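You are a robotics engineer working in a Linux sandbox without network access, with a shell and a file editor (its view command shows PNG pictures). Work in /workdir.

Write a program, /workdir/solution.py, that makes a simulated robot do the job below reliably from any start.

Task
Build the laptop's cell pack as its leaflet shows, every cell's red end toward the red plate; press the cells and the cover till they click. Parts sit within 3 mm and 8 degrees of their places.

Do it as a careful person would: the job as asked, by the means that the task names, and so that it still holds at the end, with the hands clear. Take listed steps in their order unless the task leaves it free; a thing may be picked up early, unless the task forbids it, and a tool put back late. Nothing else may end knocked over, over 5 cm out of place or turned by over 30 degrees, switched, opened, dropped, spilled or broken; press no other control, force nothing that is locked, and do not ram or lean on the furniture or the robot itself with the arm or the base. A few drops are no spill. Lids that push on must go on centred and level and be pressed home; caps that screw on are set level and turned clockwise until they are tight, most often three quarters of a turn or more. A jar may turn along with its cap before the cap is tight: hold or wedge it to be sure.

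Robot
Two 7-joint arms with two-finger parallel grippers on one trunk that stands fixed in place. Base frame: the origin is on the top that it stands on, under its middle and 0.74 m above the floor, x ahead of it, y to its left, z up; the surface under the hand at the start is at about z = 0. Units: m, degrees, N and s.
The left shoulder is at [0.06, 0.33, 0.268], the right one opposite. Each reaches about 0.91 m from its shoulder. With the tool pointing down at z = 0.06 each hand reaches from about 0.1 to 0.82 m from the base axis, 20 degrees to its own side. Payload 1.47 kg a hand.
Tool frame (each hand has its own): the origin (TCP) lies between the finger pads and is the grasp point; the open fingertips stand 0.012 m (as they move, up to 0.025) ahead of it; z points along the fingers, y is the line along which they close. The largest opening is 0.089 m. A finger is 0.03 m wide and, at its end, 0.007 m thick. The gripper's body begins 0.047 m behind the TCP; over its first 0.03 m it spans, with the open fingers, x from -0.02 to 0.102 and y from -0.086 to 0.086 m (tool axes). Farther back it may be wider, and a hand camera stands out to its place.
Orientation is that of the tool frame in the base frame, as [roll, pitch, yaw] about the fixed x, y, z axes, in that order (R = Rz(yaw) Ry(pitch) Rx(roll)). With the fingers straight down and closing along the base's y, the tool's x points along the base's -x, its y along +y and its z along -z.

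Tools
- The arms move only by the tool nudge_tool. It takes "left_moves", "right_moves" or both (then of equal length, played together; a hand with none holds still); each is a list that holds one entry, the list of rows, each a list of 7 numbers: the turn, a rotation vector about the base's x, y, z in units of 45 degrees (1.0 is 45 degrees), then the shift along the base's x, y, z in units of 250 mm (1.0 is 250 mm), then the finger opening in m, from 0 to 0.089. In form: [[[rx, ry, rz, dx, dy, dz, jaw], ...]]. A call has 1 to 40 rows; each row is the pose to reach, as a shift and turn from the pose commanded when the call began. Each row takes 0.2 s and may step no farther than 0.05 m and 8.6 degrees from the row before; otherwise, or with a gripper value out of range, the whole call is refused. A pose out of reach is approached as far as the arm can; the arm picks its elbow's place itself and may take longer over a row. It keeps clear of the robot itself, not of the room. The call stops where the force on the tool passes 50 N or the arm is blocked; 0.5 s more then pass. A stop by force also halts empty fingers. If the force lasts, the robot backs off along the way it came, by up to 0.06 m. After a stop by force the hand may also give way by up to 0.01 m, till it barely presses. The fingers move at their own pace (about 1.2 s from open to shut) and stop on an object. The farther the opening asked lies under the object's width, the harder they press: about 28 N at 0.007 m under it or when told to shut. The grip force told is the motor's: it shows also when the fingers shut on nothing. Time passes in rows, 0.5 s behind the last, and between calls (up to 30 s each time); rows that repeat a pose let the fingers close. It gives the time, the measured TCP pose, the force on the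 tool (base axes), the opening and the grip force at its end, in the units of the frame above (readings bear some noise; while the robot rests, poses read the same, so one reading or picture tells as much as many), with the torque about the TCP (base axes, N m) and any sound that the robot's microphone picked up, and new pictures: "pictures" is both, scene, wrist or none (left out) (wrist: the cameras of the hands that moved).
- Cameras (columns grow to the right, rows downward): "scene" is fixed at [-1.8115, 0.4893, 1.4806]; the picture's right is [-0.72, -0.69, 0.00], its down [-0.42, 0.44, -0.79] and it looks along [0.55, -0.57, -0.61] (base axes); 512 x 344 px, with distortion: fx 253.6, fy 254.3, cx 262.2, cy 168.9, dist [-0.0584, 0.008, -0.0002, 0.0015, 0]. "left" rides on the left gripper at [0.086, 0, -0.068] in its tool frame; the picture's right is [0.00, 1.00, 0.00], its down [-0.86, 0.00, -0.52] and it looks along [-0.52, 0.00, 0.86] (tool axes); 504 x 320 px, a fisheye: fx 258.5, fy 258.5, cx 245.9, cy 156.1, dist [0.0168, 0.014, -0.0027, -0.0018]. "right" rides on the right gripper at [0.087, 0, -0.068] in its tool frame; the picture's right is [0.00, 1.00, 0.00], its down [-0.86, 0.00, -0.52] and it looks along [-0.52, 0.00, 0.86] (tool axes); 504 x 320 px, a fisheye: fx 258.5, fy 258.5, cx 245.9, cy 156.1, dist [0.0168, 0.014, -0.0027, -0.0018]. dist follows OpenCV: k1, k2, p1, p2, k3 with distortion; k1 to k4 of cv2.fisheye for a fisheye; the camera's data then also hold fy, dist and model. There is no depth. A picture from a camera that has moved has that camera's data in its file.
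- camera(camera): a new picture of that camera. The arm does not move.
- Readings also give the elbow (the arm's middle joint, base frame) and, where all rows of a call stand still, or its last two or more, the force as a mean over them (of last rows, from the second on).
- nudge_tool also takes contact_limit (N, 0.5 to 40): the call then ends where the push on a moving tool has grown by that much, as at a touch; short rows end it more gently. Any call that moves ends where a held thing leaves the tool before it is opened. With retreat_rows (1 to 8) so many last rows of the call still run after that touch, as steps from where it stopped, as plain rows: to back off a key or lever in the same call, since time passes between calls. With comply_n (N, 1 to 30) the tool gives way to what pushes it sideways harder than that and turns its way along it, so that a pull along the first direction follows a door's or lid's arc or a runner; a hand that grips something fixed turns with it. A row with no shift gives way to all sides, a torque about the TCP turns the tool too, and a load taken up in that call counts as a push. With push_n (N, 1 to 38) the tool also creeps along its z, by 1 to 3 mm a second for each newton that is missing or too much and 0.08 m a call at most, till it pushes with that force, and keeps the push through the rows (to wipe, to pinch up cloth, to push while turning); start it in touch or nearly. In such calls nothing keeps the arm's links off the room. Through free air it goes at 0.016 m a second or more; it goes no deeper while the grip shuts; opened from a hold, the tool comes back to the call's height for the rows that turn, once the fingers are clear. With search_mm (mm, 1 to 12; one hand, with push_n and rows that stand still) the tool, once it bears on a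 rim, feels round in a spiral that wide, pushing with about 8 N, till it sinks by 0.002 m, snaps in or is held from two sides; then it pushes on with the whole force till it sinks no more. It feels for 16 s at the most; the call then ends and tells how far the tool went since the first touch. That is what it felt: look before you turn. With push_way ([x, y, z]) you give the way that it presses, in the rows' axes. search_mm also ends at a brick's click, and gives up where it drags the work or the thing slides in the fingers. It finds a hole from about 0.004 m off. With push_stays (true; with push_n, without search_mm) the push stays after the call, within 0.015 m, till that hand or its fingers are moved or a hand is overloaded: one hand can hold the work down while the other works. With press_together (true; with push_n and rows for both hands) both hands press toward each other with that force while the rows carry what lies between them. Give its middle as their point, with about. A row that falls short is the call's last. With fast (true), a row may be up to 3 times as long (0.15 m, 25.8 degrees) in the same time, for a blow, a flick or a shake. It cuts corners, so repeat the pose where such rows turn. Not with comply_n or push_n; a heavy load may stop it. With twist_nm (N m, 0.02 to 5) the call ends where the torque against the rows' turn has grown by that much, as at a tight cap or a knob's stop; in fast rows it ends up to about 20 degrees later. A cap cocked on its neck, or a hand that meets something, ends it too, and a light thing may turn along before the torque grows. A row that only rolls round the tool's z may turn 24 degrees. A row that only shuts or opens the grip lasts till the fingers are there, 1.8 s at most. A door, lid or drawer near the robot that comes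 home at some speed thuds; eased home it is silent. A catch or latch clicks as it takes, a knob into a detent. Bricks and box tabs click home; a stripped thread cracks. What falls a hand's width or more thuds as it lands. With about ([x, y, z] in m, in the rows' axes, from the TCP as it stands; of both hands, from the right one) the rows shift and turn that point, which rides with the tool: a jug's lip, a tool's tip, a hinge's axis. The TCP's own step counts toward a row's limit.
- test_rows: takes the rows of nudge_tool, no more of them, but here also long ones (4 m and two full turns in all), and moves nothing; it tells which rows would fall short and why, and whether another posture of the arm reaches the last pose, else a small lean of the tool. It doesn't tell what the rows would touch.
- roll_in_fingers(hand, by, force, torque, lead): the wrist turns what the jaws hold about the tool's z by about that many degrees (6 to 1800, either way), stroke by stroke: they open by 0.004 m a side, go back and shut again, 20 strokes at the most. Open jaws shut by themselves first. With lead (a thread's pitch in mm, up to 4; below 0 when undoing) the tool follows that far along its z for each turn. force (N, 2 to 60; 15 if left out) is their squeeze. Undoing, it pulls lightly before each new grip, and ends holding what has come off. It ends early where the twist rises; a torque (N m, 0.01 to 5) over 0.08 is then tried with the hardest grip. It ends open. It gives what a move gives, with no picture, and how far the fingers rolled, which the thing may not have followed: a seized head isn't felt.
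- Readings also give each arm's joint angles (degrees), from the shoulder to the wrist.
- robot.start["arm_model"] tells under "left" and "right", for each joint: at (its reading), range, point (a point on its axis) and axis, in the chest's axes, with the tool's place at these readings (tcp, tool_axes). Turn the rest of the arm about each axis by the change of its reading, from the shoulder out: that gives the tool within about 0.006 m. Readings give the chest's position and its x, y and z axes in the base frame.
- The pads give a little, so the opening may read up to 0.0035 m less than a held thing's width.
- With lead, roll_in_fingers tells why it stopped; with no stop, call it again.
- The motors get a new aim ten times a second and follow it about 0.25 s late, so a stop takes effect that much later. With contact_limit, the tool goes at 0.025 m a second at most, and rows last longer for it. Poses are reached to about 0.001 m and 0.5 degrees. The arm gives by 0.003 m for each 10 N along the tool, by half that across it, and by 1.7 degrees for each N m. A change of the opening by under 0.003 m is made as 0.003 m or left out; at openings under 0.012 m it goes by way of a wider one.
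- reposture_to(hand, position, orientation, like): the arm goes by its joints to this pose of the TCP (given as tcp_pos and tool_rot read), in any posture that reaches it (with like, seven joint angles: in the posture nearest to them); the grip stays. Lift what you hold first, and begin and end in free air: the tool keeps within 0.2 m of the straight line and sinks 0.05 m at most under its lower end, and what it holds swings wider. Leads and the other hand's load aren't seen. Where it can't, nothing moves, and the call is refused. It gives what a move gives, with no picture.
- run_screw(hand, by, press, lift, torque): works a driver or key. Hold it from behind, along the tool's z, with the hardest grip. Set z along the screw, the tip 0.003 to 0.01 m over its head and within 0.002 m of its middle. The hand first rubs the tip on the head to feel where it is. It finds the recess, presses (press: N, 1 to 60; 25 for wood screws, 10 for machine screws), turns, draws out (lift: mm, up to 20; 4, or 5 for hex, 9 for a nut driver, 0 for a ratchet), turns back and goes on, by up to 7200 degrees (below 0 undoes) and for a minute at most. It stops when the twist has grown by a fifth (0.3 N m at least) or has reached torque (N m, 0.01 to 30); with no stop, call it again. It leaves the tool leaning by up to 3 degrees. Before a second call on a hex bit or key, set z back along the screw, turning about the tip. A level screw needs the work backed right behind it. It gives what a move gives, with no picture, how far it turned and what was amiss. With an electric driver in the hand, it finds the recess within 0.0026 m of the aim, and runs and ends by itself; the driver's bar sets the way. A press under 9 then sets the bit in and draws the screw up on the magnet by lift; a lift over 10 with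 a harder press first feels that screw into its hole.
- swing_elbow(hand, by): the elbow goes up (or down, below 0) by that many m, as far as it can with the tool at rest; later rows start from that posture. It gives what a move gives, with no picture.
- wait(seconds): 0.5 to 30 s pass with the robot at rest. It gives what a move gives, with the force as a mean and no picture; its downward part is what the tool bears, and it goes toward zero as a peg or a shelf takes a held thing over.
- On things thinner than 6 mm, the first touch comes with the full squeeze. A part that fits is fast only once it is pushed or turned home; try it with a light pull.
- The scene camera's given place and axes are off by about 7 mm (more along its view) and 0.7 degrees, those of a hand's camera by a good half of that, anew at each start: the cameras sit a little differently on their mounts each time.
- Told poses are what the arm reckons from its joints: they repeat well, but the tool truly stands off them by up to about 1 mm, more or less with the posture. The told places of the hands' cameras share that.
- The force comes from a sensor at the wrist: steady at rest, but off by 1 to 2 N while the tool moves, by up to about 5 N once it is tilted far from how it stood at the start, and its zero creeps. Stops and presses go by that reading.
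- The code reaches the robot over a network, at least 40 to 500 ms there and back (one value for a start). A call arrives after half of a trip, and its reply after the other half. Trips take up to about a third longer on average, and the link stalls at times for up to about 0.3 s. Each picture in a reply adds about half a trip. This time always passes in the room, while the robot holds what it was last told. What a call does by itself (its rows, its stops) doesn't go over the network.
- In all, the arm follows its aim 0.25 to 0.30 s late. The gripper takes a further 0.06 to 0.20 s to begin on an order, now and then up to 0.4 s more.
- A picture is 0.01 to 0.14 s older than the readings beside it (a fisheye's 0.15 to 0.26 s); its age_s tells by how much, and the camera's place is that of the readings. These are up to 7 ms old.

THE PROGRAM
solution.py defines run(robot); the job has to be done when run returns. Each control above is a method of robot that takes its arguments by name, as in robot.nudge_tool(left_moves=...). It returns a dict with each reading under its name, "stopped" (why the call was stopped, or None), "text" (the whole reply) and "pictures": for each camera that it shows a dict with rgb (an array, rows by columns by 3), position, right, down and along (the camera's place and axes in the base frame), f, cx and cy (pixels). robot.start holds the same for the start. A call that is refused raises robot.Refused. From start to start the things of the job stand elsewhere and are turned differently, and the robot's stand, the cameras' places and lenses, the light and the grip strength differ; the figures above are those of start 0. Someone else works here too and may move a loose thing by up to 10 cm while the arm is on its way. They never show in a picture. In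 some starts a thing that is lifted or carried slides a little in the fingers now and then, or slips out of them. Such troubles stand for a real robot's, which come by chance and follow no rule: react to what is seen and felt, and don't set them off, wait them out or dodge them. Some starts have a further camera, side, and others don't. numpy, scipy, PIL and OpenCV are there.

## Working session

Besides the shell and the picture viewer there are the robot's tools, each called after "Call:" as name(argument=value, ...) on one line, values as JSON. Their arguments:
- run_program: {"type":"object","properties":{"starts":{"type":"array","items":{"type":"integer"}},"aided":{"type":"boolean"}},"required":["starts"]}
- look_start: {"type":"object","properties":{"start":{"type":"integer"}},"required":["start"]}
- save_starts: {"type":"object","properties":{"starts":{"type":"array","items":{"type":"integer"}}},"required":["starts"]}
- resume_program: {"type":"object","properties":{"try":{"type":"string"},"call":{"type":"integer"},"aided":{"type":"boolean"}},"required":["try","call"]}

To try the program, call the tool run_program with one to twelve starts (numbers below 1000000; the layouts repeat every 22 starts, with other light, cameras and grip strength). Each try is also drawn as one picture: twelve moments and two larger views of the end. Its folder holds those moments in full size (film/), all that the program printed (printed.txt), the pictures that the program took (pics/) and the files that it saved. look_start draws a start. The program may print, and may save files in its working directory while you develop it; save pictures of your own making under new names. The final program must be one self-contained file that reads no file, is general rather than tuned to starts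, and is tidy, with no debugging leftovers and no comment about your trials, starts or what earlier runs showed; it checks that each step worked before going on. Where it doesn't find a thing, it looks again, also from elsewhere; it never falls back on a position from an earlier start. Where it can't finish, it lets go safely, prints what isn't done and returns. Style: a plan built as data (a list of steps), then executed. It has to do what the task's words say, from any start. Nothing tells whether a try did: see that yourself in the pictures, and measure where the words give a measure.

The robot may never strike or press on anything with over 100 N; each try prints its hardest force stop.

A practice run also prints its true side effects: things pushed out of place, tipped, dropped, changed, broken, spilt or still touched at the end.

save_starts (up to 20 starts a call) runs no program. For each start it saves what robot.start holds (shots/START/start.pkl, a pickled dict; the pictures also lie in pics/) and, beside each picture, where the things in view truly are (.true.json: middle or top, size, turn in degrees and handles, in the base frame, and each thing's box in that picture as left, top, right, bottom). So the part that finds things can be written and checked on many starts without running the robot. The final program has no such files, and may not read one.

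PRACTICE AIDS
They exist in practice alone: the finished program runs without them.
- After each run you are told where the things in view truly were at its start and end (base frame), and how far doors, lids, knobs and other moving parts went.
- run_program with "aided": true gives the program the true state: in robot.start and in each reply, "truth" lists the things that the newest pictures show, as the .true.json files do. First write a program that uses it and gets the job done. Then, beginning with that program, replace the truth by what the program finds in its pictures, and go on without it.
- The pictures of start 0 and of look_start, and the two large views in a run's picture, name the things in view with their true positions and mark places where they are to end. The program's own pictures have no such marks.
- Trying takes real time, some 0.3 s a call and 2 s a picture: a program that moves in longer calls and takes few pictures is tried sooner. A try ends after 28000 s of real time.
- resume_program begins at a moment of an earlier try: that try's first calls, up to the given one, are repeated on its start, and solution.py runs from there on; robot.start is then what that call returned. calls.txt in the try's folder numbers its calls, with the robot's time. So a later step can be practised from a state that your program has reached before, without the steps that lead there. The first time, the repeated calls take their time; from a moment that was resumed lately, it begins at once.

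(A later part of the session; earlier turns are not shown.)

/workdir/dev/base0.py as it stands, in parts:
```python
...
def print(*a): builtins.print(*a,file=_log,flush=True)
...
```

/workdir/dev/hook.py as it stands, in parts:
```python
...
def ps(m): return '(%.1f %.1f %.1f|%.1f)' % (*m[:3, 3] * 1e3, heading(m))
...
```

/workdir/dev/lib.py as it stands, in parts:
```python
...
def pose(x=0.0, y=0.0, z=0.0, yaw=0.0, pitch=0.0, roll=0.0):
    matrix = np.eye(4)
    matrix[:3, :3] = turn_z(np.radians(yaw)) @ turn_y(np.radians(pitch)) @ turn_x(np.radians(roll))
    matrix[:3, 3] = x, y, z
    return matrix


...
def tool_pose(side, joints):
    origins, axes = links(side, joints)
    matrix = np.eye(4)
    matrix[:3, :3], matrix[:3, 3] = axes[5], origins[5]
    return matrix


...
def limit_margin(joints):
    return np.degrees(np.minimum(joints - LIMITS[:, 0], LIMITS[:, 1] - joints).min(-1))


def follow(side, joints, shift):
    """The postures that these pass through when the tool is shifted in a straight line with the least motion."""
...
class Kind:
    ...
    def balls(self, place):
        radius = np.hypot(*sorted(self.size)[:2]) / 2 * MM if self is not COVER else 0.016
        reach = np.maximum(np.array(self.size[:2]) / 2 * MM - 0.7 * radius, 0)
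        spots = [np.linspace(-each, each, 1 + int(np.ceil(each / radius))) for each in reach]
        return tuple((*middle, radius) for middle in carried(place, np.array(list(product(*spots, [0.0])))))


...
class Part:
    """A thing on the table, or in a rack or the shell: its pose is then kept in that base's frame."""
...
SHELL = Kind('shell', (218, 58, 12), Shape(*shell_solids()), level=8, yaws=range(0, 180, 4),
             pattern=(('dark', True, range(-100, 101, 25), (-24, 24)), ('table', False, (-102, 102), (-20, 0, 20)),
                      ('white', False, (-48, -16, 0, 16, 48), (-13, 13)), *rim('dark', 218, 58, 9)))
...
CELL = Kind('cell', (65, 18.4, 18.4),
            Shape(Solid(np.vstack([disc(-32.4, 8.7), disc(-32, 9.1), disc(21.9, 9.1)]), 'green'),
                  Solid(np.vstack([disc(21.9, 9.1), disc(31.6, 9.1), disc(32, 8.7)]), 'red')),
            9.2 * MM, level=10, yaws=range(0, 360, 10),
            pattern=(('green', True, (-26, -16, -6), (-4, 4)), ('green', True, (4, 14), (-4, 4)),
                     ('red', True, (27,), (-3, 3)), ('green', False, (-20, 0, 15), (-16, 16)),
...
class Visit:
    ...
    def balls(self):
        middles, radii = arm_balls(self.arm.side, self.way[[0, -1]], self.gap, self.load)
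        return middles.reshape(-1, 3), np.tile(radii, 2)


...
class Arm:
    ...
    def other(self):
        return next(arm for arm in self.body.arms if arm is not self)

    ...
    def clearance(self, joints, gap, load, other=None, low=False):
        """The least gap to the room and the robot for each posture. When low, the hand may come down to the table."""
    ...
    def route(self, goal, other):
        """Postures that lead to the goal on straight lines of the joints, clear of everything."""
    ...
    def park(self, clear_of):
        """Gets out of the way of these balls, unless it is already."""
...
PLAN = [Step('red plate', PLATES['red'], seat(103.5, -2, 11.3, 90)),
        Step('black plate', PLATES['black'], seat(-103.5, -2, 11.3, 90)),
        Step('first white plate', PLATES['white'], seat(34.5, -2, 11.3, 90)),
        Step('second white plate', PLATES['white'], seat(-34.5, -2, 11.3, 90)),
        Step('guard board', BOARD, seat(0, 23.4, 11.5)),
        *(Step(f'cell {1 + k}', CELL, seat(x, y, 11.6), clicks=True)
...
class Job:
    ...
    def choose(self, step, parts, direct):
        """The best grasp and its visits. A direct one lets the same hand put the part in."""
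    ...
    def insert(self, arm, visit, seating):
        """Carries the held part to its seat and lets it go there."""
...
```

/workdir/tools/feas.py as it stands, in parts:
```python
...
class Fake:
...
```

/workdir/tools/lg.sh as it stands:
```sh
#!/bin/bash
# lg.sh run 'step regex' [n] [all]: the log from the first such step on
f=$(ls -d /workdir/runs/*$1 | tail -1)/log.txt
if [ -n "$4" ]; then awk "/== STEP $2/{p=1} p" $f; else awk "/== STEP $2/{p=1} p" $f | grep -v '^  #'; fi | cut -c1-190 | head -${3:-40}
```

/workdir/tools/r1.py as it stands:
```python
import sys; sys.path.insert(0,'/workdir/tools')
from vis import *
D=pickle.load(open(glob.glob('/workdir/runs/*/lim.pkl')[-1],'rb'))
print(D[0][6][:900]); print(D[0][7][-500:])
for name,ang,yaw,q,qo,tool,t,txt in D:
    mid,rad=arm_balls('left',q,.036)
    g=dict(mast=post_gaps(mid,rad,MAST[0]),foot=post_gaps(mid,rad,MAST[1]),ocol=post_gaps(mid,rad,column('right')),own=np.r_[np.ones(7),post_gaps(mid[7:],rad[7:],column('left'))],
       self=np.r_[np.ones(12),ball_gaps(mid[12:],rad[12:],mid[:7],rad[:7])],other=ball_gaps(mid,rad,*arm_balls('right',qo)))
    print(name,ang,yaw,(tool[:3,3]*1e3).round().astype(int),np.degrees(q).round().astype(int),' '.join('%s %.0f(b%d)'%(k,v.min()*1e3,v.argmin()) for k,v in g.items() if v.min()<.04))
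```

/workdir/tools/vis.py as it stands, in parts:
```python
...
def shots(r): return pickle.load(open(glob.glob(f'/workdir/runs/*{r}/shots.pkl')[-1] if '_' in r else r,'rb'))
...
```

View /workdir/start0/pics/000_scene.png

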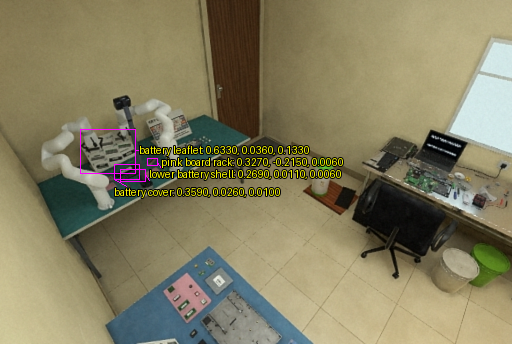

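```bash
cd /workdir && grep -n "room" runs/021_start7/log.txt; sed -n 270,350p runs/021_start7/log.txt | cut -c1-200; python3 tools/r1.py 2>&1 | tail -50
```

```text
16:   room [0.78 0.58] ['(519.0 -75.0 0.0|-98.0)', '(495.0 -702.0 0.0|-90.0)']
  #177 t354 nud l d[  1.33   1.32 -35.72] r0.9 n4 PIC60 -> [ 333.3 -142.2   80.3] g18.4 F[ 0.5 -0.1 -0.4]  
   hold cell [0.3 -0.1 0.3|p-0.3 y-1.0] 0.94/53 book ERR[1.1 0.2 0.8|-0.4] tilt1
   track shell True (292.9 -86.8 0.0|-62.7) p-0.0 ERR[-0.6 1.4 0.0|-0.7] tilt0 0.80/287
  #178 t356 nud l d[ -0.94  -0.82 -29.16] r0.4 n3 -> [ 332.  -143.2   51.3] g18.4 F[ 0.5  0.  -0.6]  
  #179 t357 nud l d[ 0.   0.  -6.1] r0.0 n5 lim3 -> [ 332.5 -143.3   44.8] g18.4 F[ 0.4 -0.1 -0.4]  
  #180 t359 nud l d[0. 0. 0.] r0.0 n1 -> [ 332.4 -143.3   44.8] g23.2 F[0.4 0.  0. ]  
  #181 t360 nud l d[ 0.  0. 35.] r0.0 n4 PIC61 -> [ 333.  -143.3   79.9] g23.2 F[ 0.5  0.  -0.1]  
   track shell True (293.5 -86.7 0.0|-62.9) p-0.0 ERR[-0.5 1.9 0.0|-0.9] tilt0 0.68/380
   seated [-0.3 -0.2 -0.2|p0.3 y0.9] 1.00/26 ERR[-0.0 0.0 -0.4|-1.9] tilt12
 press
  #182 t362 nud l d[0. 0. 0.] r0.0 n1 -> [ 333.  -143.3   79.7] g0.0 F[ 0.4 -0.1 -0.1]  
  #183 t363 nud l d[  0.6   -0.68 -28.82] r0.3 n3 -> [ 333.  -143.9   51.3] g0.0 F[ 0.4 -0.2 -0.1]  
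  #184 t366 nud l d[  0.   0. -10.] r0.0 n7 lim3 -> [ 332.9 -144.2   45.1] g0.0 F[0.2 0.3 0.6]  STOP stopped in row 7 (left hand): the force on the tool changed by as much as was asked; the commanded 
  #185 t367 nud l d[ 0.   0.  -1.2] r0.0 n3 -> [ 332.9 -144.2   45. ] g0.0 F[0.3 0.2 2.4]  
  #186 t368 nud l d[ 0.   0.  -1.2] r0.0 n3 -> [ 332.9 -144.3   44.9] g0.0 F[-0.4  1.5  4.6]  
  #187 t370 nud l d[ 0.   0.  -1.2] r0.0 n3 -> [ 332.9 -144.4   44.8] g0.0 F[-0.7  2.5  6.7]  
  #188 t371 nud l d[ 0.   0.  -1.2] r0.0 n3 -> [ 332.9 -144.5   44.8] g0.0 F[-1.3  3.4  8.5]  
  #189 t372 nud l d[ 0.   0.  -1.2] r0.0 n3 -> [ 333.2 -144.9   44.8] g0.0 F[-2.1  3.5 11.7]  
  #190 t374 nud l d[ 0.   0.  -1.2] r0.0 n3 -> [ 333.3 -145.    44.7] g0.0 F[-2.8  4.4 13.7]  
  #191 t375 nud l d[ 0.   0.  -1.2] r0.0 n3 -> [ 333.3 -145.1   44.7] g0.0 F[-3.4  5.6 15.8] snap 
  #192 t377 nud l d[ 0.09  0.22 18.6 ] r0.2 n4 -> [ 333.6 -143.8   55.2] g0.0 F[0.2 0.4 0. ]  
  #193 t378 nud l d[ 0.  0. 50.] r0.0 n2 -> [ 332.5 -143.7  105.6] g0.0 F[ 0.3  0.2 -0.1]  
== STEP cell 2 cpu 30
 take cell (412.0 -378.6 8.8|-31.1) right grasp (0.0 0.0 20.5|180.0) lean -0 0 open 36 cost 0.0 0.8 ['0.4']
!! TROUBLE in travel : the left arm finds no free way
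== STEP cell 2 cpu 34
 take cell (439.7 219.0 6.3|95.2) left grasp (0.0 0.0 20.5|-0.0) lean -0 0 open 36 cost 0.0 0.9 ['0.3']
  #194 t386 rep l J[ 20  -3  -6 145  10  36 101] off 5 -> [439.5 221.5  96.6] g0.0 F[ 0.9 -0.3  0. ]  
  #195 t387 nud l d[0. 0. 0.] r0.0 n1 -> [439.3 221.8  96.4] g36.0 F[0.4 0.1 0. ]  
  #196 t388 nud l d[0. 0. 0.] r0.0 n1 PIC62 -> [439.3 221.8  96.4] g36.0 F[0.4 0.  0. ]  
   track cell True (437.5 219.6 9.2|97.6) p-0.0 ERR[0.6 0.4 0.2|-1.4] tilt0 0.98/92 0.99/92
  #197 t390 nud l d[ -1.98  -1.67 -35.  ] r6.9 n4 PIC63 -> [437.6 219.   61.7] g36.0 F[0.5 0.1 0.2]  
   track cell True (437.7 219.4 9.2|97.7) p-0.0 ERR[0.4 0.3 0.2|-1.3] tilt0 0.96/182 0.96/182
  #198 t391 nud l d[  0.21  -0.2  -12.  ] r0.0 n1 -> [437.  219.   49.5] g36.0 F[ 0.8 -0.2  0. ]  
  #199 t393 nud l d[  0.   0. -20.] r0.0 n7 lim4 -> [438.  219.2  29.5] g36.0 F[0.4 0.  0.1]  
  #200 t395 nud l d[0. 0. 0.] r0.0 n1 -> [437.8 219.2  29.5] g18.4 F[0.4 0.1 0. ]  
  #201 t397 nud l d[ 0.  0. 15.] r0.0 n4 -> [437.3 219.3  44.8] g18.4 F[ 0.4  0.  -0.5]  
  #202 t398 nud l d[ 0.  0. 55.] r0.0 n2 -> [436.5 219.5 100. ] g18.4 F[ 0.3  0.1 -0.6]  
 insert
  #203 t401 rep l J[ 32  11  28 124  -7  45   2] off 3 -> [301.8 -82.4 115.8] g18.4 F[ 0.5  0.2 -0.6]  
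  #204 t402 nud l d[0. 0. 0.] r0.0 n1 PIC64 -> [301.6 -82.5 115.6] g18.4 F[ 0.5  0.3 -0.6]  
   hold cell [0.3 -0.3 0.4|p-0.1 y-0.7] 0.96/52 book ERR[0.4 0.7 0.7|0.3] tilt1
   track shell True (292.5 -87.4 0.0|-62.6) p-0.0 ERR[-0.3 0.7 0.0|-0.6] tilt0 0.77/367
  #205 t404 nud l d[ -1.15  -0.45 -35.4 ] r0.3 n4 PIC65 -> [300.3 -83.   80.1] g18.4 F[ 0.3  0.2 -0.2]  
   hold cell [0.4 -0.4 0.3|p-0.2 y-0.6] 0.92/53 book ERR[0.9 0.3 0.5|0.3] tilt1
   track shell True (292.5 -87.7 0.0|-62.6) p-0.0 ERR[-0.1 0.6 0.0|-0.6] tilt0 0.72/356
  #206 t406 nud l d[ -0.11  -0.07 -29.24] r0.2 n3 -> [300.  -83.1  51. ] g18.4 F[ 0.4  0.  -0.1]  
  #207 t408 nud l d[ 0.   0.  -6.1] r0.0 n5 lim3 -> [300.6 -83.   45.4] g18.4 F[0.3 0.1 0.2]  
  #208 t409 nud l d[0. 0. 0.] r0.0 n1 -> [300.6 -83.2  45.7] g22.9 F[ 0.4 -0.3  0.9]  
  #209 t410 nud l d[ 0.  0. 35.] r0.0 n4 PIC66 -> [299.7 -82.7  79.7] g23.2 F[0.4 0.1 0.1]  
   track shell True (292.2 -87.9 0.0|-62.7) p-0.0 ERR[-0.0 0.3 0.0|-0.7] tilt0 0.68/414
   seated [0.2 0.7 -0.0|p0.6 y-0.2] 0.96/24 ERR[-0.6 -0.5 -0.4|-0.7] tilt4
 press
  #210 t412 nud l d[0. 0. 0.] r0.0 n1 -> [299.7 -82.6  80.7] g0.0 F[ 0.4  0.2 -0.2]  
  #211 t414 nud l d[  0.09  -0.82 -28.86] r0.3 n3 -> [300.4 -83.8  51.5] g0.0 F[0.4 0.2 0.1]  
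  #212 t416 nud l d[  0.   0. -10.] r0.0 n7 lim3 -> [300.5 -84.   45.2] g0.0 F[0.4 0.3 0.2]  STOP stopped in row 6 (left hand): the force on the tool changed by as much as was asked; the commanded pos
  #213 t417 nud l d[ 0.   0.  -1.2] r0.0 n3 -> [300.6 -84.1  45. ] g0.0 F[0.3 0.3 2.3]  
  #214 t419 nud l d[ 0.   0.  -1.2] r0.0 n3 -> [300.6 -84.2  45. ] g0.0 F[-0.2  1.7  5.3]  
  #215 t420 nud l d[ 0.   0.  -1.2] r0.0 n3 -> [300.7 -84.2  44.9] g0.0 F[-0.8  2.7  7.6]  
  #216 t421 nud l d[ 0.   0.  -1.2] r0.0 n3 -> [300.7 -84.2  44.9] g0.0 F[-1.3  3.8  9.8]  
  #217 t423 nud l d[ 0.   0.  -1.2] r0.0 n3 -> [300.8 -84.4  44.8] g0.0 F[-1.9  4.7 11.9]  
  #218 t424 nud l d[ 0.   0.  -1.2] r0.0 n3 -> [300.9 -84.3  44.8] g0.0 F[-1.8  4.4 15.1] snap 
  #219 t426 nud l d[-0.16  0.3  17.3 ] r0.3 n4 -> [300.2 -83.5  55.6] g0.0 F[ 0.4  0.2 -0.1]  
  #220 t427 nud l d[ 0.  0. 50.] r0.1 n2 -> [299.3 -82.9 105.1] g0.0 F[ 0.4  0.2 -0.1]  
== STEP cell 3 cpu 36
 take cell (412.0 -378.6 8.8|-31.1) right grasp (0.0 0.0 20.5|180.0) lean -0 0 open 36 cost 0.0 0.9 ['0.6']
!! TROUBLE in travel : the left arm finds no free way
== STEP cell 3 cpu 40
 take cell (412.0 -378.6 8.8|-31.1) right grasp (0.0 0.0 20.5|180.0) lean -0 0 open 36 cost 0.0 1.0 ['0.5']
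!! TROUBLE in travel : the left arm finds no free way
== STEP cell 3 cpu 44
 take cell (412.0 -378.6 8.8|-31.1) right grasp (0.0 0.0 20.5|180.0) lean -0 0 open 36 cost 0.0 1.1 ['0.5']
!! TROUBLE in travel : the left arm finds no free way
== STEP cell 3 cpu 48
 take cell (412.0 -378.6 8.8|-31.1) right grasp (0.0 0.0 20.5|-0.0) lean -0 0 open 36 cost 0.0 1.1 ['0.5']
!! TROUBLE in travel : the left arm finds no free way
== STEP cell 3 cpu 52
 take cell (412.0 -378.6 8.8|-31.1) right grasp (0.0 0.0 20.5|-0.0) lean -0 0 open 36 cost 0.0 1.2 ['0.6']
!! TROUBLE in travel : the left arm finds no free way
cpu 56
chest position: [-0.0, -0.0, 0.2681]
chest axes: [[1.0, 0.0, 0.0], [0.0, 1.0, 0.0], [0.0, 0.0, 1.0]]
head pan, tilt: [4.5, 64.0]
mast 20 0 [108  40  65] [ 67 -16  16 164   8  31 -85] mast -36(b24) foot 7(b24)
mast 20 45 [78 28 65] [ 66 -14  23 162  11  31 -36] mast -2(b25) foot -10(b29)
mast 20 90 [81 30 65] [ 63 -15  25 162  12  32   7] mast -18(b27) foot -14(b28)
mast 20 135 [78 28 65] [ 61 -15  29 162  14  32  52] mast -0(b20) foot -10(b29)
mast 20 180 [62 22 66] [ 58 -15  34 161  16  32  98] mast -32(b26) foot -12(b32)
mast 20 225 [77 28 65] [ 56 -16  34 162  17  32 140] mast -1(b21) foot -10(b32)
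mast 20 270 [82 29 65] [ 35 -22  57 161  32  36 173] mast -17(b30) foot -14(b31)
mast 20 315 [77 29 65] [  57  -16   33  162   16   32 -130] mast -2(b25) foot -10(b32)
mast -25 0 [106 -49  65] [  58    1   26  147   -1   32 -121] mast -34(b24) foot 8(b24)
mast -25 45 [ 75 -35  65] [ 59  -2  29 150   2  32 -74] mast -13(b16) foot -10(b29)
mast -25 90 [ 78 -36  65] [ 58  -2  29 150   2  32 -29] mast -17(b27) foot -14(b28)
mast -25 135 [ 75 -35  65] [ 64  -2  24 150   2  32  16] mast -12(b16) foot -10(b29)
mast -25 180 [ 60 -28  65] [ 65  -3  26 151   2  32  63] mast -34(b26) foot -13(b29)
mast -25 225 [ 75 -35  64] [ 63  -2  25 150   2  32 106] mast -13(b16) foot -10(b32)
mast -25 270 [ 78 -36  64] [ 63  -2  25 150   1  32 151] mast -19(b30) foot -15(b31)
mast -25 315 [ 75 -35  65] [  -7   30   91  147  -46   43 -129] mast -2(b25) foot -10(b32)
own -40 0 [212 202  65] [ 25 -45  24 181  25  44 165] own 11(b13) self 14(b15)
own -40 45 [216 210  68] [  51  -46  -21  181  -22   45 -122] own 20(b15)
own -40 90 [216 209  68] [ 55 -46 -26 180 -27  46 -74] own 22(b15)
own -40 135 [213 195  67] [ 57 -43 -24 180 -25  44 -27] own 27(b15)
own -40 180 [215 209  68] [ 55 -46 -25 181 -27  46  16] own 21(b15)
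own -40 225 [214 195  67] [ 57 -43 -24 180 -25  44  63] own 26(b15)
own -40 270 [217 211  68] [ 55 -46 -26 180 -28  47 107] own 23(b15)
own -40 315 [216 208  69] [ 55 -46 -25 180 -26  46 152] own 22(b15)
own -80 0 [ 94 134  65] [ 66 -45  24 181  24  44 165] own 11(b13) self 15(b15)
own -80 45 [ 94 134  67] [ 112  -53  -48  179  -47   54 -105] own 31(b15)
own -80 135 [ 91 141  61] [118 -60 -58 179 -57  62  -9] mast 16(b24) foot 29(b24) own 31(b15)
own -80 180 [ 93 140  62] [119 -60 -58 178 -57  62  37] own 33(b15)
own -80 225 [ 92 138  63] [118 -60 -57 178 -56  61  81] own 32(b15)
own -80 270 [ 92 137  64] [118 -60 -57 178 -56  61 127] own 33(b15)
own -80 315 [ 93 145  68] [108 -58 -46 181 -47  57 163] own 19(b15)
other 60 0 [ 146 -180   64] [ 85  22  -5 117   3  41 -42] mast 26(b10) ocol -6(b24)
other 60 45 [ 119 -227   64] [ 88  29  -5 106   3  45   7] mast 10(b10) ocol -6(b24)
other 60 90 [ 126 -216   64] [ 82  27   2 109  -1  44  54] mast 22(b10) ocol -0(b27)
other 60 135 [ 117 -232   65] [ 81  30   3 105  -2  45 101] mast 21(b10) ocol 1(b27)
other 60 180 [ 122 -223   65] [ 80  28   4 107  -3  44 146] mast 25(b10) ocol -4(b26)
other 60 225 [ 117 -232   65] [  40   44   52  102  -41   56 -145] ocol 2(b30)
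other 60 270 [ 127 -215   66] [  37   41   54  107  -41   54 -101] ocol 1(b30)
other 60 315 [ 119 -229   65] [ 39  43  53 103 -42  55 -55] ocol -8(b24)
other 20 0 [ 229 -269   65] [ 52  44  29  87 -24  56 -72] ocol 0(b24)
other 20 45 [ 174 -289   65] [ 63  44  22  85 -18  55 -25] ocol -4(b24)
other 20 90 [ 191 -282   65] [ 65  42  17  87 -14  54  16] ocol 7(b27)
other 20 135 [ 170 -291   65] [ 69  42  14  85 -12  54  62] ocol 5(b27)
other 20 180 [ 180 -286   65] [ 70  42  12  86 -10  54 104] ocol 2(b26)
other 20 225 [ 172 -290   65] [ 73  42   9  86  -7  54 149] ocol 6(b30)
other 20 270 [ 192 -282   65] [  43   53   50   84  -43   63 -149] ocol 9(b30)
other 20 315 [ 176 -288   65] [  54   47   35   85  -30   58 -109] ocol -4(b24)
```

```bash
cd /workdir && cat > tools/p0.py <<'EOF'
import sys; sys.path.insert(0,'/workdir/tools')
from feas import *
S=shots('021_start7'); s=S[66]
job=Job(Fake(7)); body=job.body; room=body.room; room.walls=np.array([.78,.58]); room.stands=[pose(.519,-.075,0,-98),pose(.495,-.702,0,-90)]
L,R=body.arms
def setq(arm,q,gap):
    body.reply=dict(body.reply); t=tool_pose(arm.side,q)
    body.reply[arm.side+'_joint angles']=np.degrees(q); body.reply[arm.side+'_tcp_pos']=t[:3,3]; body.reply[arm.side+'_tool_rot']=Rotation.from_matrix(t[:3,:3]).as_euler('xyz',True); body.reply[arm.side+'_finger_gap']=gap
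q=follow('left',s['joints'][0],np.array([0,0,.025]))[-1]
setq(L,q,0.0); setq(R,s['joints'][1],0.02)
print(np.degrees(L.joints),np.degrees(R.joints),ps(L.tool),ps(R.tool))
part=Part(CELL,pose(.412,-.3786,.0088,-31.1)); job.bench.parts=[Part(SHELL,pose(.292,-.088,0,-62.7)),part]
way,c=job.choose(PLAN[7],[part],True); g,v,l=way
print(v.arm.side,np.degrees(v.way[-1]))
def trav(self,goal,tool=None):
    print('goal',np.degrees(goal),ps(tool_pose(self.side,goal)))
    print('ends',self.clearance(np.array([self.joints,goal]),self.gap,self.load,self.other.balls()),limit_margin(np.array([self.joints,goal])))
    w=np.linspace(self.joints,goal,15); print(self.clearance(w,self.gap,self.load,self.other.balls())*1e3)
    print(np.degrees(self.route(goal,self.other.balls())))
lib.Arm.travel=trav
L.park([np.concatenate(e) for e in zip(v.balls(),l.balls())])
EOF
python3 tools/p0.py
```

```text
[ 34.62  12.54  25.98 124.66  -8.04  44.55   3.1 ] [   7.7  -49.5  -42.1  124.6  -30.8   95.5 -146. ] (299.2 -83.1 105.2|-62.7) (220.7 -606.8 340.1|120.0)
right [  70.17  -40.79  -78.09  146.77  -50.46   55.97 -119.03]
goal [ 71.72 -39.37  33.15 125.96  20.3   88.62 158.  ] (-100.0 52.9 340.0|60.0)
ends [0.05 0.02] [56.34 17.  ]
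[ 50.66  73.97  96.64  94.17  76.11  51.16  22.45  -6.41 -34.06 -54.67 -81.06 -55.64 -31.89  -6.55  23.15]Traceback (most recent call last):
  File "/workdir/tools/p0.py", line 21, in <module>
    L.park([np.concatenate(e) for e in zip(v.balls(),l.balls())])
    ~~~~~~^^^^^^^^^^^^^^^^^^^^^^^^^^^^^^^^^^^^^^^^^^^^^^^^^^^^^^^
  File "/workdir/dev/lib.py", line 915, in park
    self.travel(joints[cost.argmin()])
    ~~~~~~~~~~~^^^^^^^^^^^^^^^^^^^^^^^
  File "/workdir/tools/p0.py", line 19, in trav
    print(np.degrees(self.route(goal,self.other.balls())))
                     ~~~~~~~~~~^^^^^^^^^^^^^^^^^^^^^^^^^
  File "/workdir/dev/lib.py", line 862, in route
    raise Trouble(f'the {self.side} arm finds no free way')
lib.Trouble: the left arm finds no free way
```

```bash
cd /workdir && for r in runs/021_start{3,8,7,2,10,0} runs/020_start17; do echo $r; awk '/== STEP/{s=$3" "$4} /seated/{print "  ",s,$0}' $r/log.txt | sed 's/   seated//; s/ERR.*tilt/t/' | cut -c1-80 | awk '{printf "%s;", $0} END{print ""}'; done; tools/lg.sh 021_start8 cover 75 all
```

```text
runs/021_start3
   red plate  [0.6 -0.5 -0.2|p-0.3 y0.2] 0.93/76 t0;   black plate  [0.8 0.8 -0.7|p-1.6 y0.5] 0.30/43 t0;   first white  [0.5 -0.0 -0.3|p0.9 y0.4] 0.98/44 t0;   second white  [-0.2 -0.6 0.2|p0.3 y-0.2] 1.00/76 t0;   guard board  [-0.4 0.7 -0.2|p-0.9 y0.6] 0.95/56 t0;   cell 1  [0.4 0.5 -0.3|p0.3 y0.3] 0.88/22 t23;   cell 2  [0.0 0.1 -0.1|p0.0 y-0.6] 0.96/24 t7;   cell 3  [0.2 0.5 -0.2|p-0.3 y0.7] 0.85/26 t22;   cell 4  [0.8 0.4 0.7|p2.9 y0.5] 0.81/42 t7;   cell 5  [0.6 0.3 0.5|p-0.9 y0.5] 0.92/26 t7;   cell 6  [-0.1 0.3 -0.1|p1.0 y-0.3] 0.80/22 t37;   cover cpu  [1.5 -0.3 -0.6|p0.1 y-0.1] 1.00/194 t0;
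runs/021_start8
   red plate  [0.7 -0.1 -0.4|p0.2 y0.1] 0.93/44 t0;   black plate  [0.6 1.9 -0.6|p-0.9 y-0.1] 0.37/43 t0;   first white  [1.0 -0.5 -0.6|p1.6 y-0.0] 1.00/43 t0;   second white  [0.6 -0.2 -0.4|p-0.3 y0.0] 0.95/44 t0;   guard board  [0.5 0.8 0.1|p0.8 y0.1] 1.00/57 t0;   cell 1  [-0.2 0.9 -0.1|p0.1 y0.3] 1.00/26 t25;   cell 2  [0.7 0.6 0.4|p0.6 y0.5] 0.96/26 t7;   cell 3  [0.7 0.1 0.3|p0.4 y0.3] 1.00/26 t8;   cell 4  [1.0 0.6 0.6|p5.9 y-0.1] 0.95/44 t177;   cell 5  [0.1 0.6 -0.0|p1.0 y-0.3] 0.88/22 t37;   cell 6  [0.3 0.4 0.5|p1.0 y-0.2] 0.88/50 t7;   cover cpu  [-0.5 -0.5 -1.0|p0.1 y0.0] 1.00/194 t0;
runs/021_start7
   red plate  [0.5 -0.9 -0.1|p-0.5 y0.1] 0.95/76 t0;   black plate  [0.5 -1.2 -0.5|p-0.7 y1.2] 0.16/44 t0;   first white  [0.3 -0.0 -0.1|p0.0 y-0.2] 0.96/76 t0;   second white  [0.4 -0.1 -0.1|p-0.2 y-1.0] 0.93/76 t0;   guard board  [0.5 1.1 0.2|p-0.9 y-0.2] 1.00/105 t0;   cell 1  [-0.3 -0.2 -0.2|p0.3 y0.9] 1.00/26 t12;   cell 2  [0.2 0.7 -0.0|p0.6 y-0.2] 0.96/24 t4;
runs/021_start2
   red plate  [0.7 -0.1 -0.3|p0.2 y0.4] 0.95/44 t0;   black plate  [1.6 0.5 -1.1|p-1.9 y-1.9] 0.18/76 t0;   first white  [0.6 -0.2 -0.4|p-0.1 y-0.1] 0.95/44 t0;   second white  [0.5 -0.3 -0.4|p0.0 y-0.1] 0.98/44 t0;   guard board  [-0.0 0.8 0.0|p-0.1 y0.4] 0.98/57 t0;   cell 1  [0.0 0.5 0.7|p3.9 y0.4] 0.92/38 t20;   cell 2  [0.0 0.5 -0.0|p0.6 y0.4] 0.88/22 t23;   cell 3  [0.4 0.7 0.5|p-1.1 y0.7] 0.15/40 t16;
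runs/021_start10
   red plate  [0.6 -0.4 -0.3|p0.4 y0.4] 1.00/76 t0;   black plate  [0.1 1.7 -0.2|p-1.7 y0.0] 0.60/43 t0;   first white  [0.5 -0.3 -0.1|p-0.6 y0.4] 0.99/76 t0;   second white  [0.5 -0.6 -0.1|p-1.2 y-0.2] 1.00/76 t0;   guard board  [-0.1 1.0 0.0|p-0.7 y0.1] 1.00/57 t0;   cell 1  [-0.6 -0.0 0.1|p-0.2 y-0.1] 1.00/26 t2;
runs/021_start0
   red plate  [0.6 -0.6 -0.3|p-0.4 y0.7] 0.91/76 t0;   black plate  [0.7 0.4 -0.5|p-0.7 y0.2] 0.16/76 t0;   first white  [0.6 -0.3 -0.2|p-0.6 y0.5] 0.95/76 t0;   second white  [0.6 -0.0 -0.1|p-0.8 y0.4] 0.93/76 t0;   guard board  [-0.4 1.4 0.3|p0.1 y0.0] 0.93/57 t0;   cell 1  [0.0 0.8 -0.2|p0.4 y0.1] 0.96/24 t37;   cell 2  [0.5 -0.0 0.4|p0.1 y0.3] 0.92/24 t23;   cell 3  [-0.9 0.4 0.5|p0.7 y0.5] 1.00/26 t7;   cell 4  [0.1 0.7 -0.1|p0.4 y0.1] 0.96/24 t36;
runs/020_start17

== STEP cover cpu 50
 take cover (351.0 323.9 10.0|-88.0) left grasp (0.0 0.0 18.0|180.0) lean -0 0 open 76 cost 0.0 0.6 ['2.5']
  #331 t717 rep l J[ 61 -44 -64 159 -49  56 130] off 5 -> [350.9 323.5  98. ] g0.0 F[0.1 0.4 0.2]  
  #332 t719 nud l d[0. 0. 0.] r0.0 n1 -> [350.7 323.5  97.9] g75.5 F[0.3 0.3 0.2]  
  #333 t720 nud l d[0. 0. 0.] r0.0 n1 PIC83 -> [350.7 323.5  97.9] g75.5 F[0.1 0.3 0.3]  
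   track cover True (355.1 323.4 10.0|-88.0) p-0.0 ERR[6.6 -0.1 0.0|-0.0] tilt0 0.74/194
  #334 t722 nud l d[  4.13  -0.57 -38.  ] r0.0 n4 PIC84 -> [355.  323.6  60. ] g75.5 F[0.1 0.4 0.4]  
   track cover True (355.2 323.6 10.0|-88.0) p-0.0 ERR[6.4 -0.1 0.0|0.0] tilt0 0.75/388
  #335 t724 nud l d[  0.04   0.23 -12.  ] r0.0 n1 -> [354.3 323.7  47.4] g75.5 F[0.2 0.2 0.6]  
  #336 t726 nud l d[  0.15   0.   -20.  ] r0.0 n7 lim4 -> [354.8 323.4  27.8] g75.5 F[0.3 0.3 0.4]  
  #337 t728 nud l d[0. 0. 0.] r0.0 n1 -> [355.1 323.4  28.1] g58.0 F[0.4 0.5 0.8]  
  #338 t730 nud l d[ 0.  0. 15.] r0.0 n3 -> [354.7 323.3  42.9] g58.0 F[ 0.2  0.2 -0.1]  
  #339 t731 nud l d[ 0.  0. 55.] r0.0 n2 -> [354.7 323.1  98.6] g58.0 F[0.4 0.1 0. ]  
 insert
  #340 t732 rep l J[ 61 -37 -62 154 -42  54 127] off 4 -> [378.7 327.5 113.6] g58.0 F[ 0.3  0.4 -0.2]  
  #341 t734 nud l d[0. 0. 0.] r0.0 n1 PIC85 -> [378.3 327.4 113.4] g58.0 F[ 0.3  0.3 -0.1]  
   track shell True (269.4 317.9 0.0|-85.7) p-0.0 ERR[-0.8 0.5 0.0|0.3] tilt0 0.86/552
  #342 t737 rep l J[ 47 -66 -52 173 -50  71 135] off 0 -> [268.9 318.8 103.4] g58.0 F[0.2 0.1 0. ]  
  #343 t738 nud l d[0. 0. 0.] r0.0 n1 PIC86 -> [268.9 318.8 103.4] g58.0 F[0.4 0.1 0. ]  
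   hold cover [0.2 -0.1 -1.1|p-0.4 y-0.1] 0.77/194 book ERR[6.2 0.4 -0.8|0.6] tilt0
  #344 t740 nud l d[  0.43  -0.59 -33.92] r0.5 n4 PIC87 -> [269.3 317.6  70.1] g58.0 F[0.2 0.  0.1]  
   hold cover [0.1 -0.1 -0.3|p0.1 y-0.1] 0.76/194 book ERR[6.4 -0.2 -1.4|0.5] tilt1
  #345 t742 nud l d[ -0.01   0.14 -17.7 ] r0.1 n3 -> [269.4 317.8  52.2] g58.0 F[ 0.1  0.1 -0.1]  
  #346 t744 nud l d[  0.   0. -19.] r0.0 n13 lim3 -> [270.  318.1  49.8] g58.0 F[0.3 0.4 0.3]  STOP stopped in row 4 (left hand): the force on the tool changed by as much as was asked; the c
  #347 t745 nud l d[0.   0.   2.18] r0.0 n1 -> [269.9 317.9  51.6] g58.0 F[ 0.2  0.3 -0.2]  
  #348 t746 nud l d[-0.64  0.8   0.01] r0.1 n2 -> [269.2 318.7  51.5] g58.0 F[0.1 0.1 0. ]  
  #349 t748 nud l d[  0.   0. -19.] r0.0 n13 lim3 -> [269.4 319.1  49.6] g58.0 F[0.4 0.5 0.6]  STOP stopped in row 3 (left hand): the force on the tool changed by as much as was asked; the c
  #350 t749 nud l d[0.   0.   2.38] r0.0 n1 -> [269.2 318.7  52.4] g58.0 F[0.2 0.2 0.3]  
  #351 t751 nud l d[ 0.11 -2.19 -0.01] r0.1 n2 -> [269.1 316.   52.4] g58.0 F[0.2 0.3 0. ]  
  #352 t753 nud l d[  0.     0.21 -19.  ] r0.0 n13 lim3 -> [269.7 315.9  47.7] g58.0 F[0.3 0.3 1. ]  STOP stopped in row 6 (left hand): the force on the tool changed by as much as was asked;
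  #353 t754 nud l d[0.   0.   4.27] r0.0 n1 -> [269.  316.2  51.9] g58.0 F[ 0.2  0.1 -0.1]  
  #354 t756 nud l d[0.73 2.08 0.01] r0.1 n2 -> [269.7 318.3  51.8] g58.0 F[ 0.2  0.1 -0.2]  
  #355 t757 nud l d[  0.03   0.   -19.  ] r0.0 n13 lim3 -> [270.2 318.2  49.7] g58.0 F[0.3 0.1 1.1]  STOP stopped in row 4 (left hand): the force on the tool changed by as much as was asked;
  #356 t759 nud l d[0.   0.   2.28] r0.0 n1 -> [269.8 318.4  51.8] g58.0 F[0.2 0.1 0. ]  
  #357 t760 nud l d[-1.76 -0.37  0.  ] r0.1 n2 -> [268.3 318.1  51.6] g58.0 F[ 0.2  0.2 -0.2]  
  #358 t762 nud l d[  0.   0. -19.] r0.0 n13 lim3 -> [268.9 318.3  49.7] g58.0 F[0.2 0.3 1.2]  STOP stopped in row 4 (left hand): the force on the tool changed by as much as was asked; the c
  #359 t763 nud l d[0.   0.   2.28] r0.0 n1 -> [268.2 318.1  51.5] g58.0 F[0.3 0.  0.2]  
  #360 t764 nud l d[0.39 1.6  0.01] r0.2 n2 -> [268.6 319.5  52.7] g58.0 F[0.3 0.2 0. ]  
  #361 t766 nud l d[  0.     0.   -19.01] r0.0 n13 lim3 -> [268.7 319.4  49.5] g58.0 F[0.4 0.5 0.9]  STOP stopped in row 4 (left hand): the force on the tool changed by as much as was asked;
  #362 t767 nud l d[0.   0.   2.49] r0.0 n1 -> [268.5 319.4  52.4] g58.0 F[0.2 0.2 0. ]  
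  #363 t769 nud l d[ 0.89 -3.49 -0.02] r0.1 n2 -> [268.7 316.2  52.4] g58.0 F[ 0.3  0.1 -0.1]  
  #364 t771 nud l d[  0.19   0.   -19.  ] r0.0 n13 lim3 -> [269.8 315.8  47.7] g58.0 F[0.3 0.3 0.7]  STOP stopped in row 6 (left hand): the force on the tool changed by as much as was asked;
  #365 t772 nud l d[0.   0.   4.27] r0.0 n1 -> [269.7 315.5  52. ] g58.0 F[ 0.   0.2 -0.3]  
!! TROUBLE in insert : the cover does not go in
  #366 t773 nud l d[0. 0. 0.] r0.0 n1 -> [269.6 315.6  51.8] g58.0 F[-0.1  0.3 -0.4]  
  #367 t775 nud l d[ 0.   0.  48.2] r0.0 n2 -> [269.8 316.3 100.5] g58.0 F[ 0.   0.2 -0.1]  
== STEP cover cpu 51
 insert
  #368 t777 rep l J[ 63 -38 -63 154 -43  55 128] off 3 -> [379.6 326.6 114.8] g58.0 F[0.1 0.2 0. ]  
  #369 t778 nud l d[0. 0. 0.] r0.0 n1 PIC88 -> [379.7 326.8 114.6] g58.0 F[-0.1  0.3 -0.1]  
   track shell True (269.5 317.8 0.0|-85.7) p-0.0 ERR[-0.8 0.6 0.0|0.3] tilt0 0.86/552
  #370 t780 rep l J[ 47 -66 -52 172 -50  71 135] off 0 -> [269.9 317.7 104.6] g58.0 F[ 0.   0.2 -0.1]  
  #371 t782 nud l d[0. 0. 0.] r0.0 n1 PIC89 -> [270.  317.5 105.4] g58.0 F[-0.1  0.1 -0.2]  
   hold cover [-6.1 -0.1 -0.5|p0.2 y-0.1] 1.00/194 book ERR[0.5 0.6 -1.5|0.1] tilt0
  #372 t784 nud l d[  0.51  -6.05 -34.53] r0.2 n4 PIC90 -> [270.  311.7  70.3] g58.0 F[ 0.   0.1 -0.1]  
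   hold cover [-0.0 -0.1 0.0|p0.0 y-0.1] 1.00/194 book ERR[0.3 -0.4 -1.7|0.2] tilt0
  #373 t786 nud l d[  0.    -0.01 -18.  ] r0.0 n3 -> [270.3 312.3  52.7] g58.0 F[ 0.1  0.2 -0.3]  
  #374 t788 nud l d[  0.   0. -19.] r0.0 n13 lim3 -> [270.8 312.3  40.4] g58.0 F[0.1 0.3 0.6]  STOP stopped in row 10 (left hand): the force on the tool changed by as much as was asked; the 
  #375 t790 nud l d[ 0.    0.   12.05] r0.0 n1 -> [270.4 312.1  52.1] g58.0 F[ 0.   0.  -0.2]  
  #376 t791 nud l d[-0.93  0.55  0.  ] r0.3 n2 -> [268.8 311.9  51.9] g58.0 F[0.2 0.2 0. ]  
  #377 t794 nud l d[  0.37   0.25 -19.  ] r0.0 n13 lim3 -> [270.2 312.2  40.5] g58.0 F[0.  0.1 0.5]  STOP stopped in row 10 (left hand): the force on the tool changed by as much as was asked
  #378 t795 nud l d[ 0.    0.   11.95] r0.0 n1 -> [270.  312.1  52.8] g58.0 F[ 0.   0.4 -0.1]  
  #379 t797 nud l d[-0.18 -1.35 -0.01] r0.4 n2 -> [269.9 311.1  52.5] g58.0 F[-0.2  0.4 -0.1]  
  #380 t800 nud l d[  0.   0. -19.] r0.0 n13 lim3 -> [269.9 311.2  40.4] g58.0 F[0.  0.5 0.2]  STOP stopped in row 11 (left hand): the force on the tool changed by as much as was asked; the 
  #381 t801 nud l d[ 0.    0.   12.05] r0.0 n1 -> [269.7 311.2  52. ] g58.0 F[0.1 0.3 0. ]  
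  #382 t803 nud l d[1.04 0.72 0.  ] r0.2 n2 -> [270.5 312.1  53. ] g58.0 F[ 0.1  0.4 -0.1]  
  #383 t806 nud l d[  0.   0. -19.] r0.0 n13 lim3 -> [270.8 312.3  40.4] g58.0 F[0.3 0.3 0.6]  STOP stopped in row 10 (left hand): the force on the tool changed by as much as was asked; the 
  #384 t807 nud l d[ 0.    0.   12.05] r0.0 n1 -> [270.2 312.4  52.5] g58.0 F[ 0.   0.4 -0.4]  
  #385 t808 nud l d[-1.85 -0.53  0.  ] r0.2 n2 -> [268.3 311.5  52.1] g58.0 F[ 0.   0.6 -0.1]  
  #386 t811 nud l d[  0.   0. -19.] r0.0 n13 lim3 -> [268.6 311.4  39.8] g58.0 F[0.  0.1 0.6]  STOP stopped in row 11 (left hand): the force on the tool changed by as much as was asked; the 
  #387 t812 nud l d[ 0.    0.   12.65] r0.0 n1 -> [268.9 311.7  52.9] g58.0 F[0.1 0.4 0.2]  
  #388 t814 nud l d[1.2  2.44 0.01] r0.1 n2 -> [269.7 314.1  52.4] g58.0 F[0.  0.3 0. ]  
  #389 t816 nud l d[  0.   0. -19.] r0.0 n13 lim3 -> [269.9 313.5  47.3] g58.0 F[ 0.   0.5 -0.1]  STOP stopped in row 6 (left hand): the force on the tool changed by as much as was asked; th
  #390 t817 nud l d[0.   0.   5.15] r0.0 n1 -> [270.  313.6  52.7] g58.0 F[ 0.   0.5 -0.1]  
  #391 t819 nud l d[ 0.2  -3.65 -0.01] r0.4 n2 -> [270.5 310.3  52.4] g58.0 F[0.  0.4 0. ]  
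```

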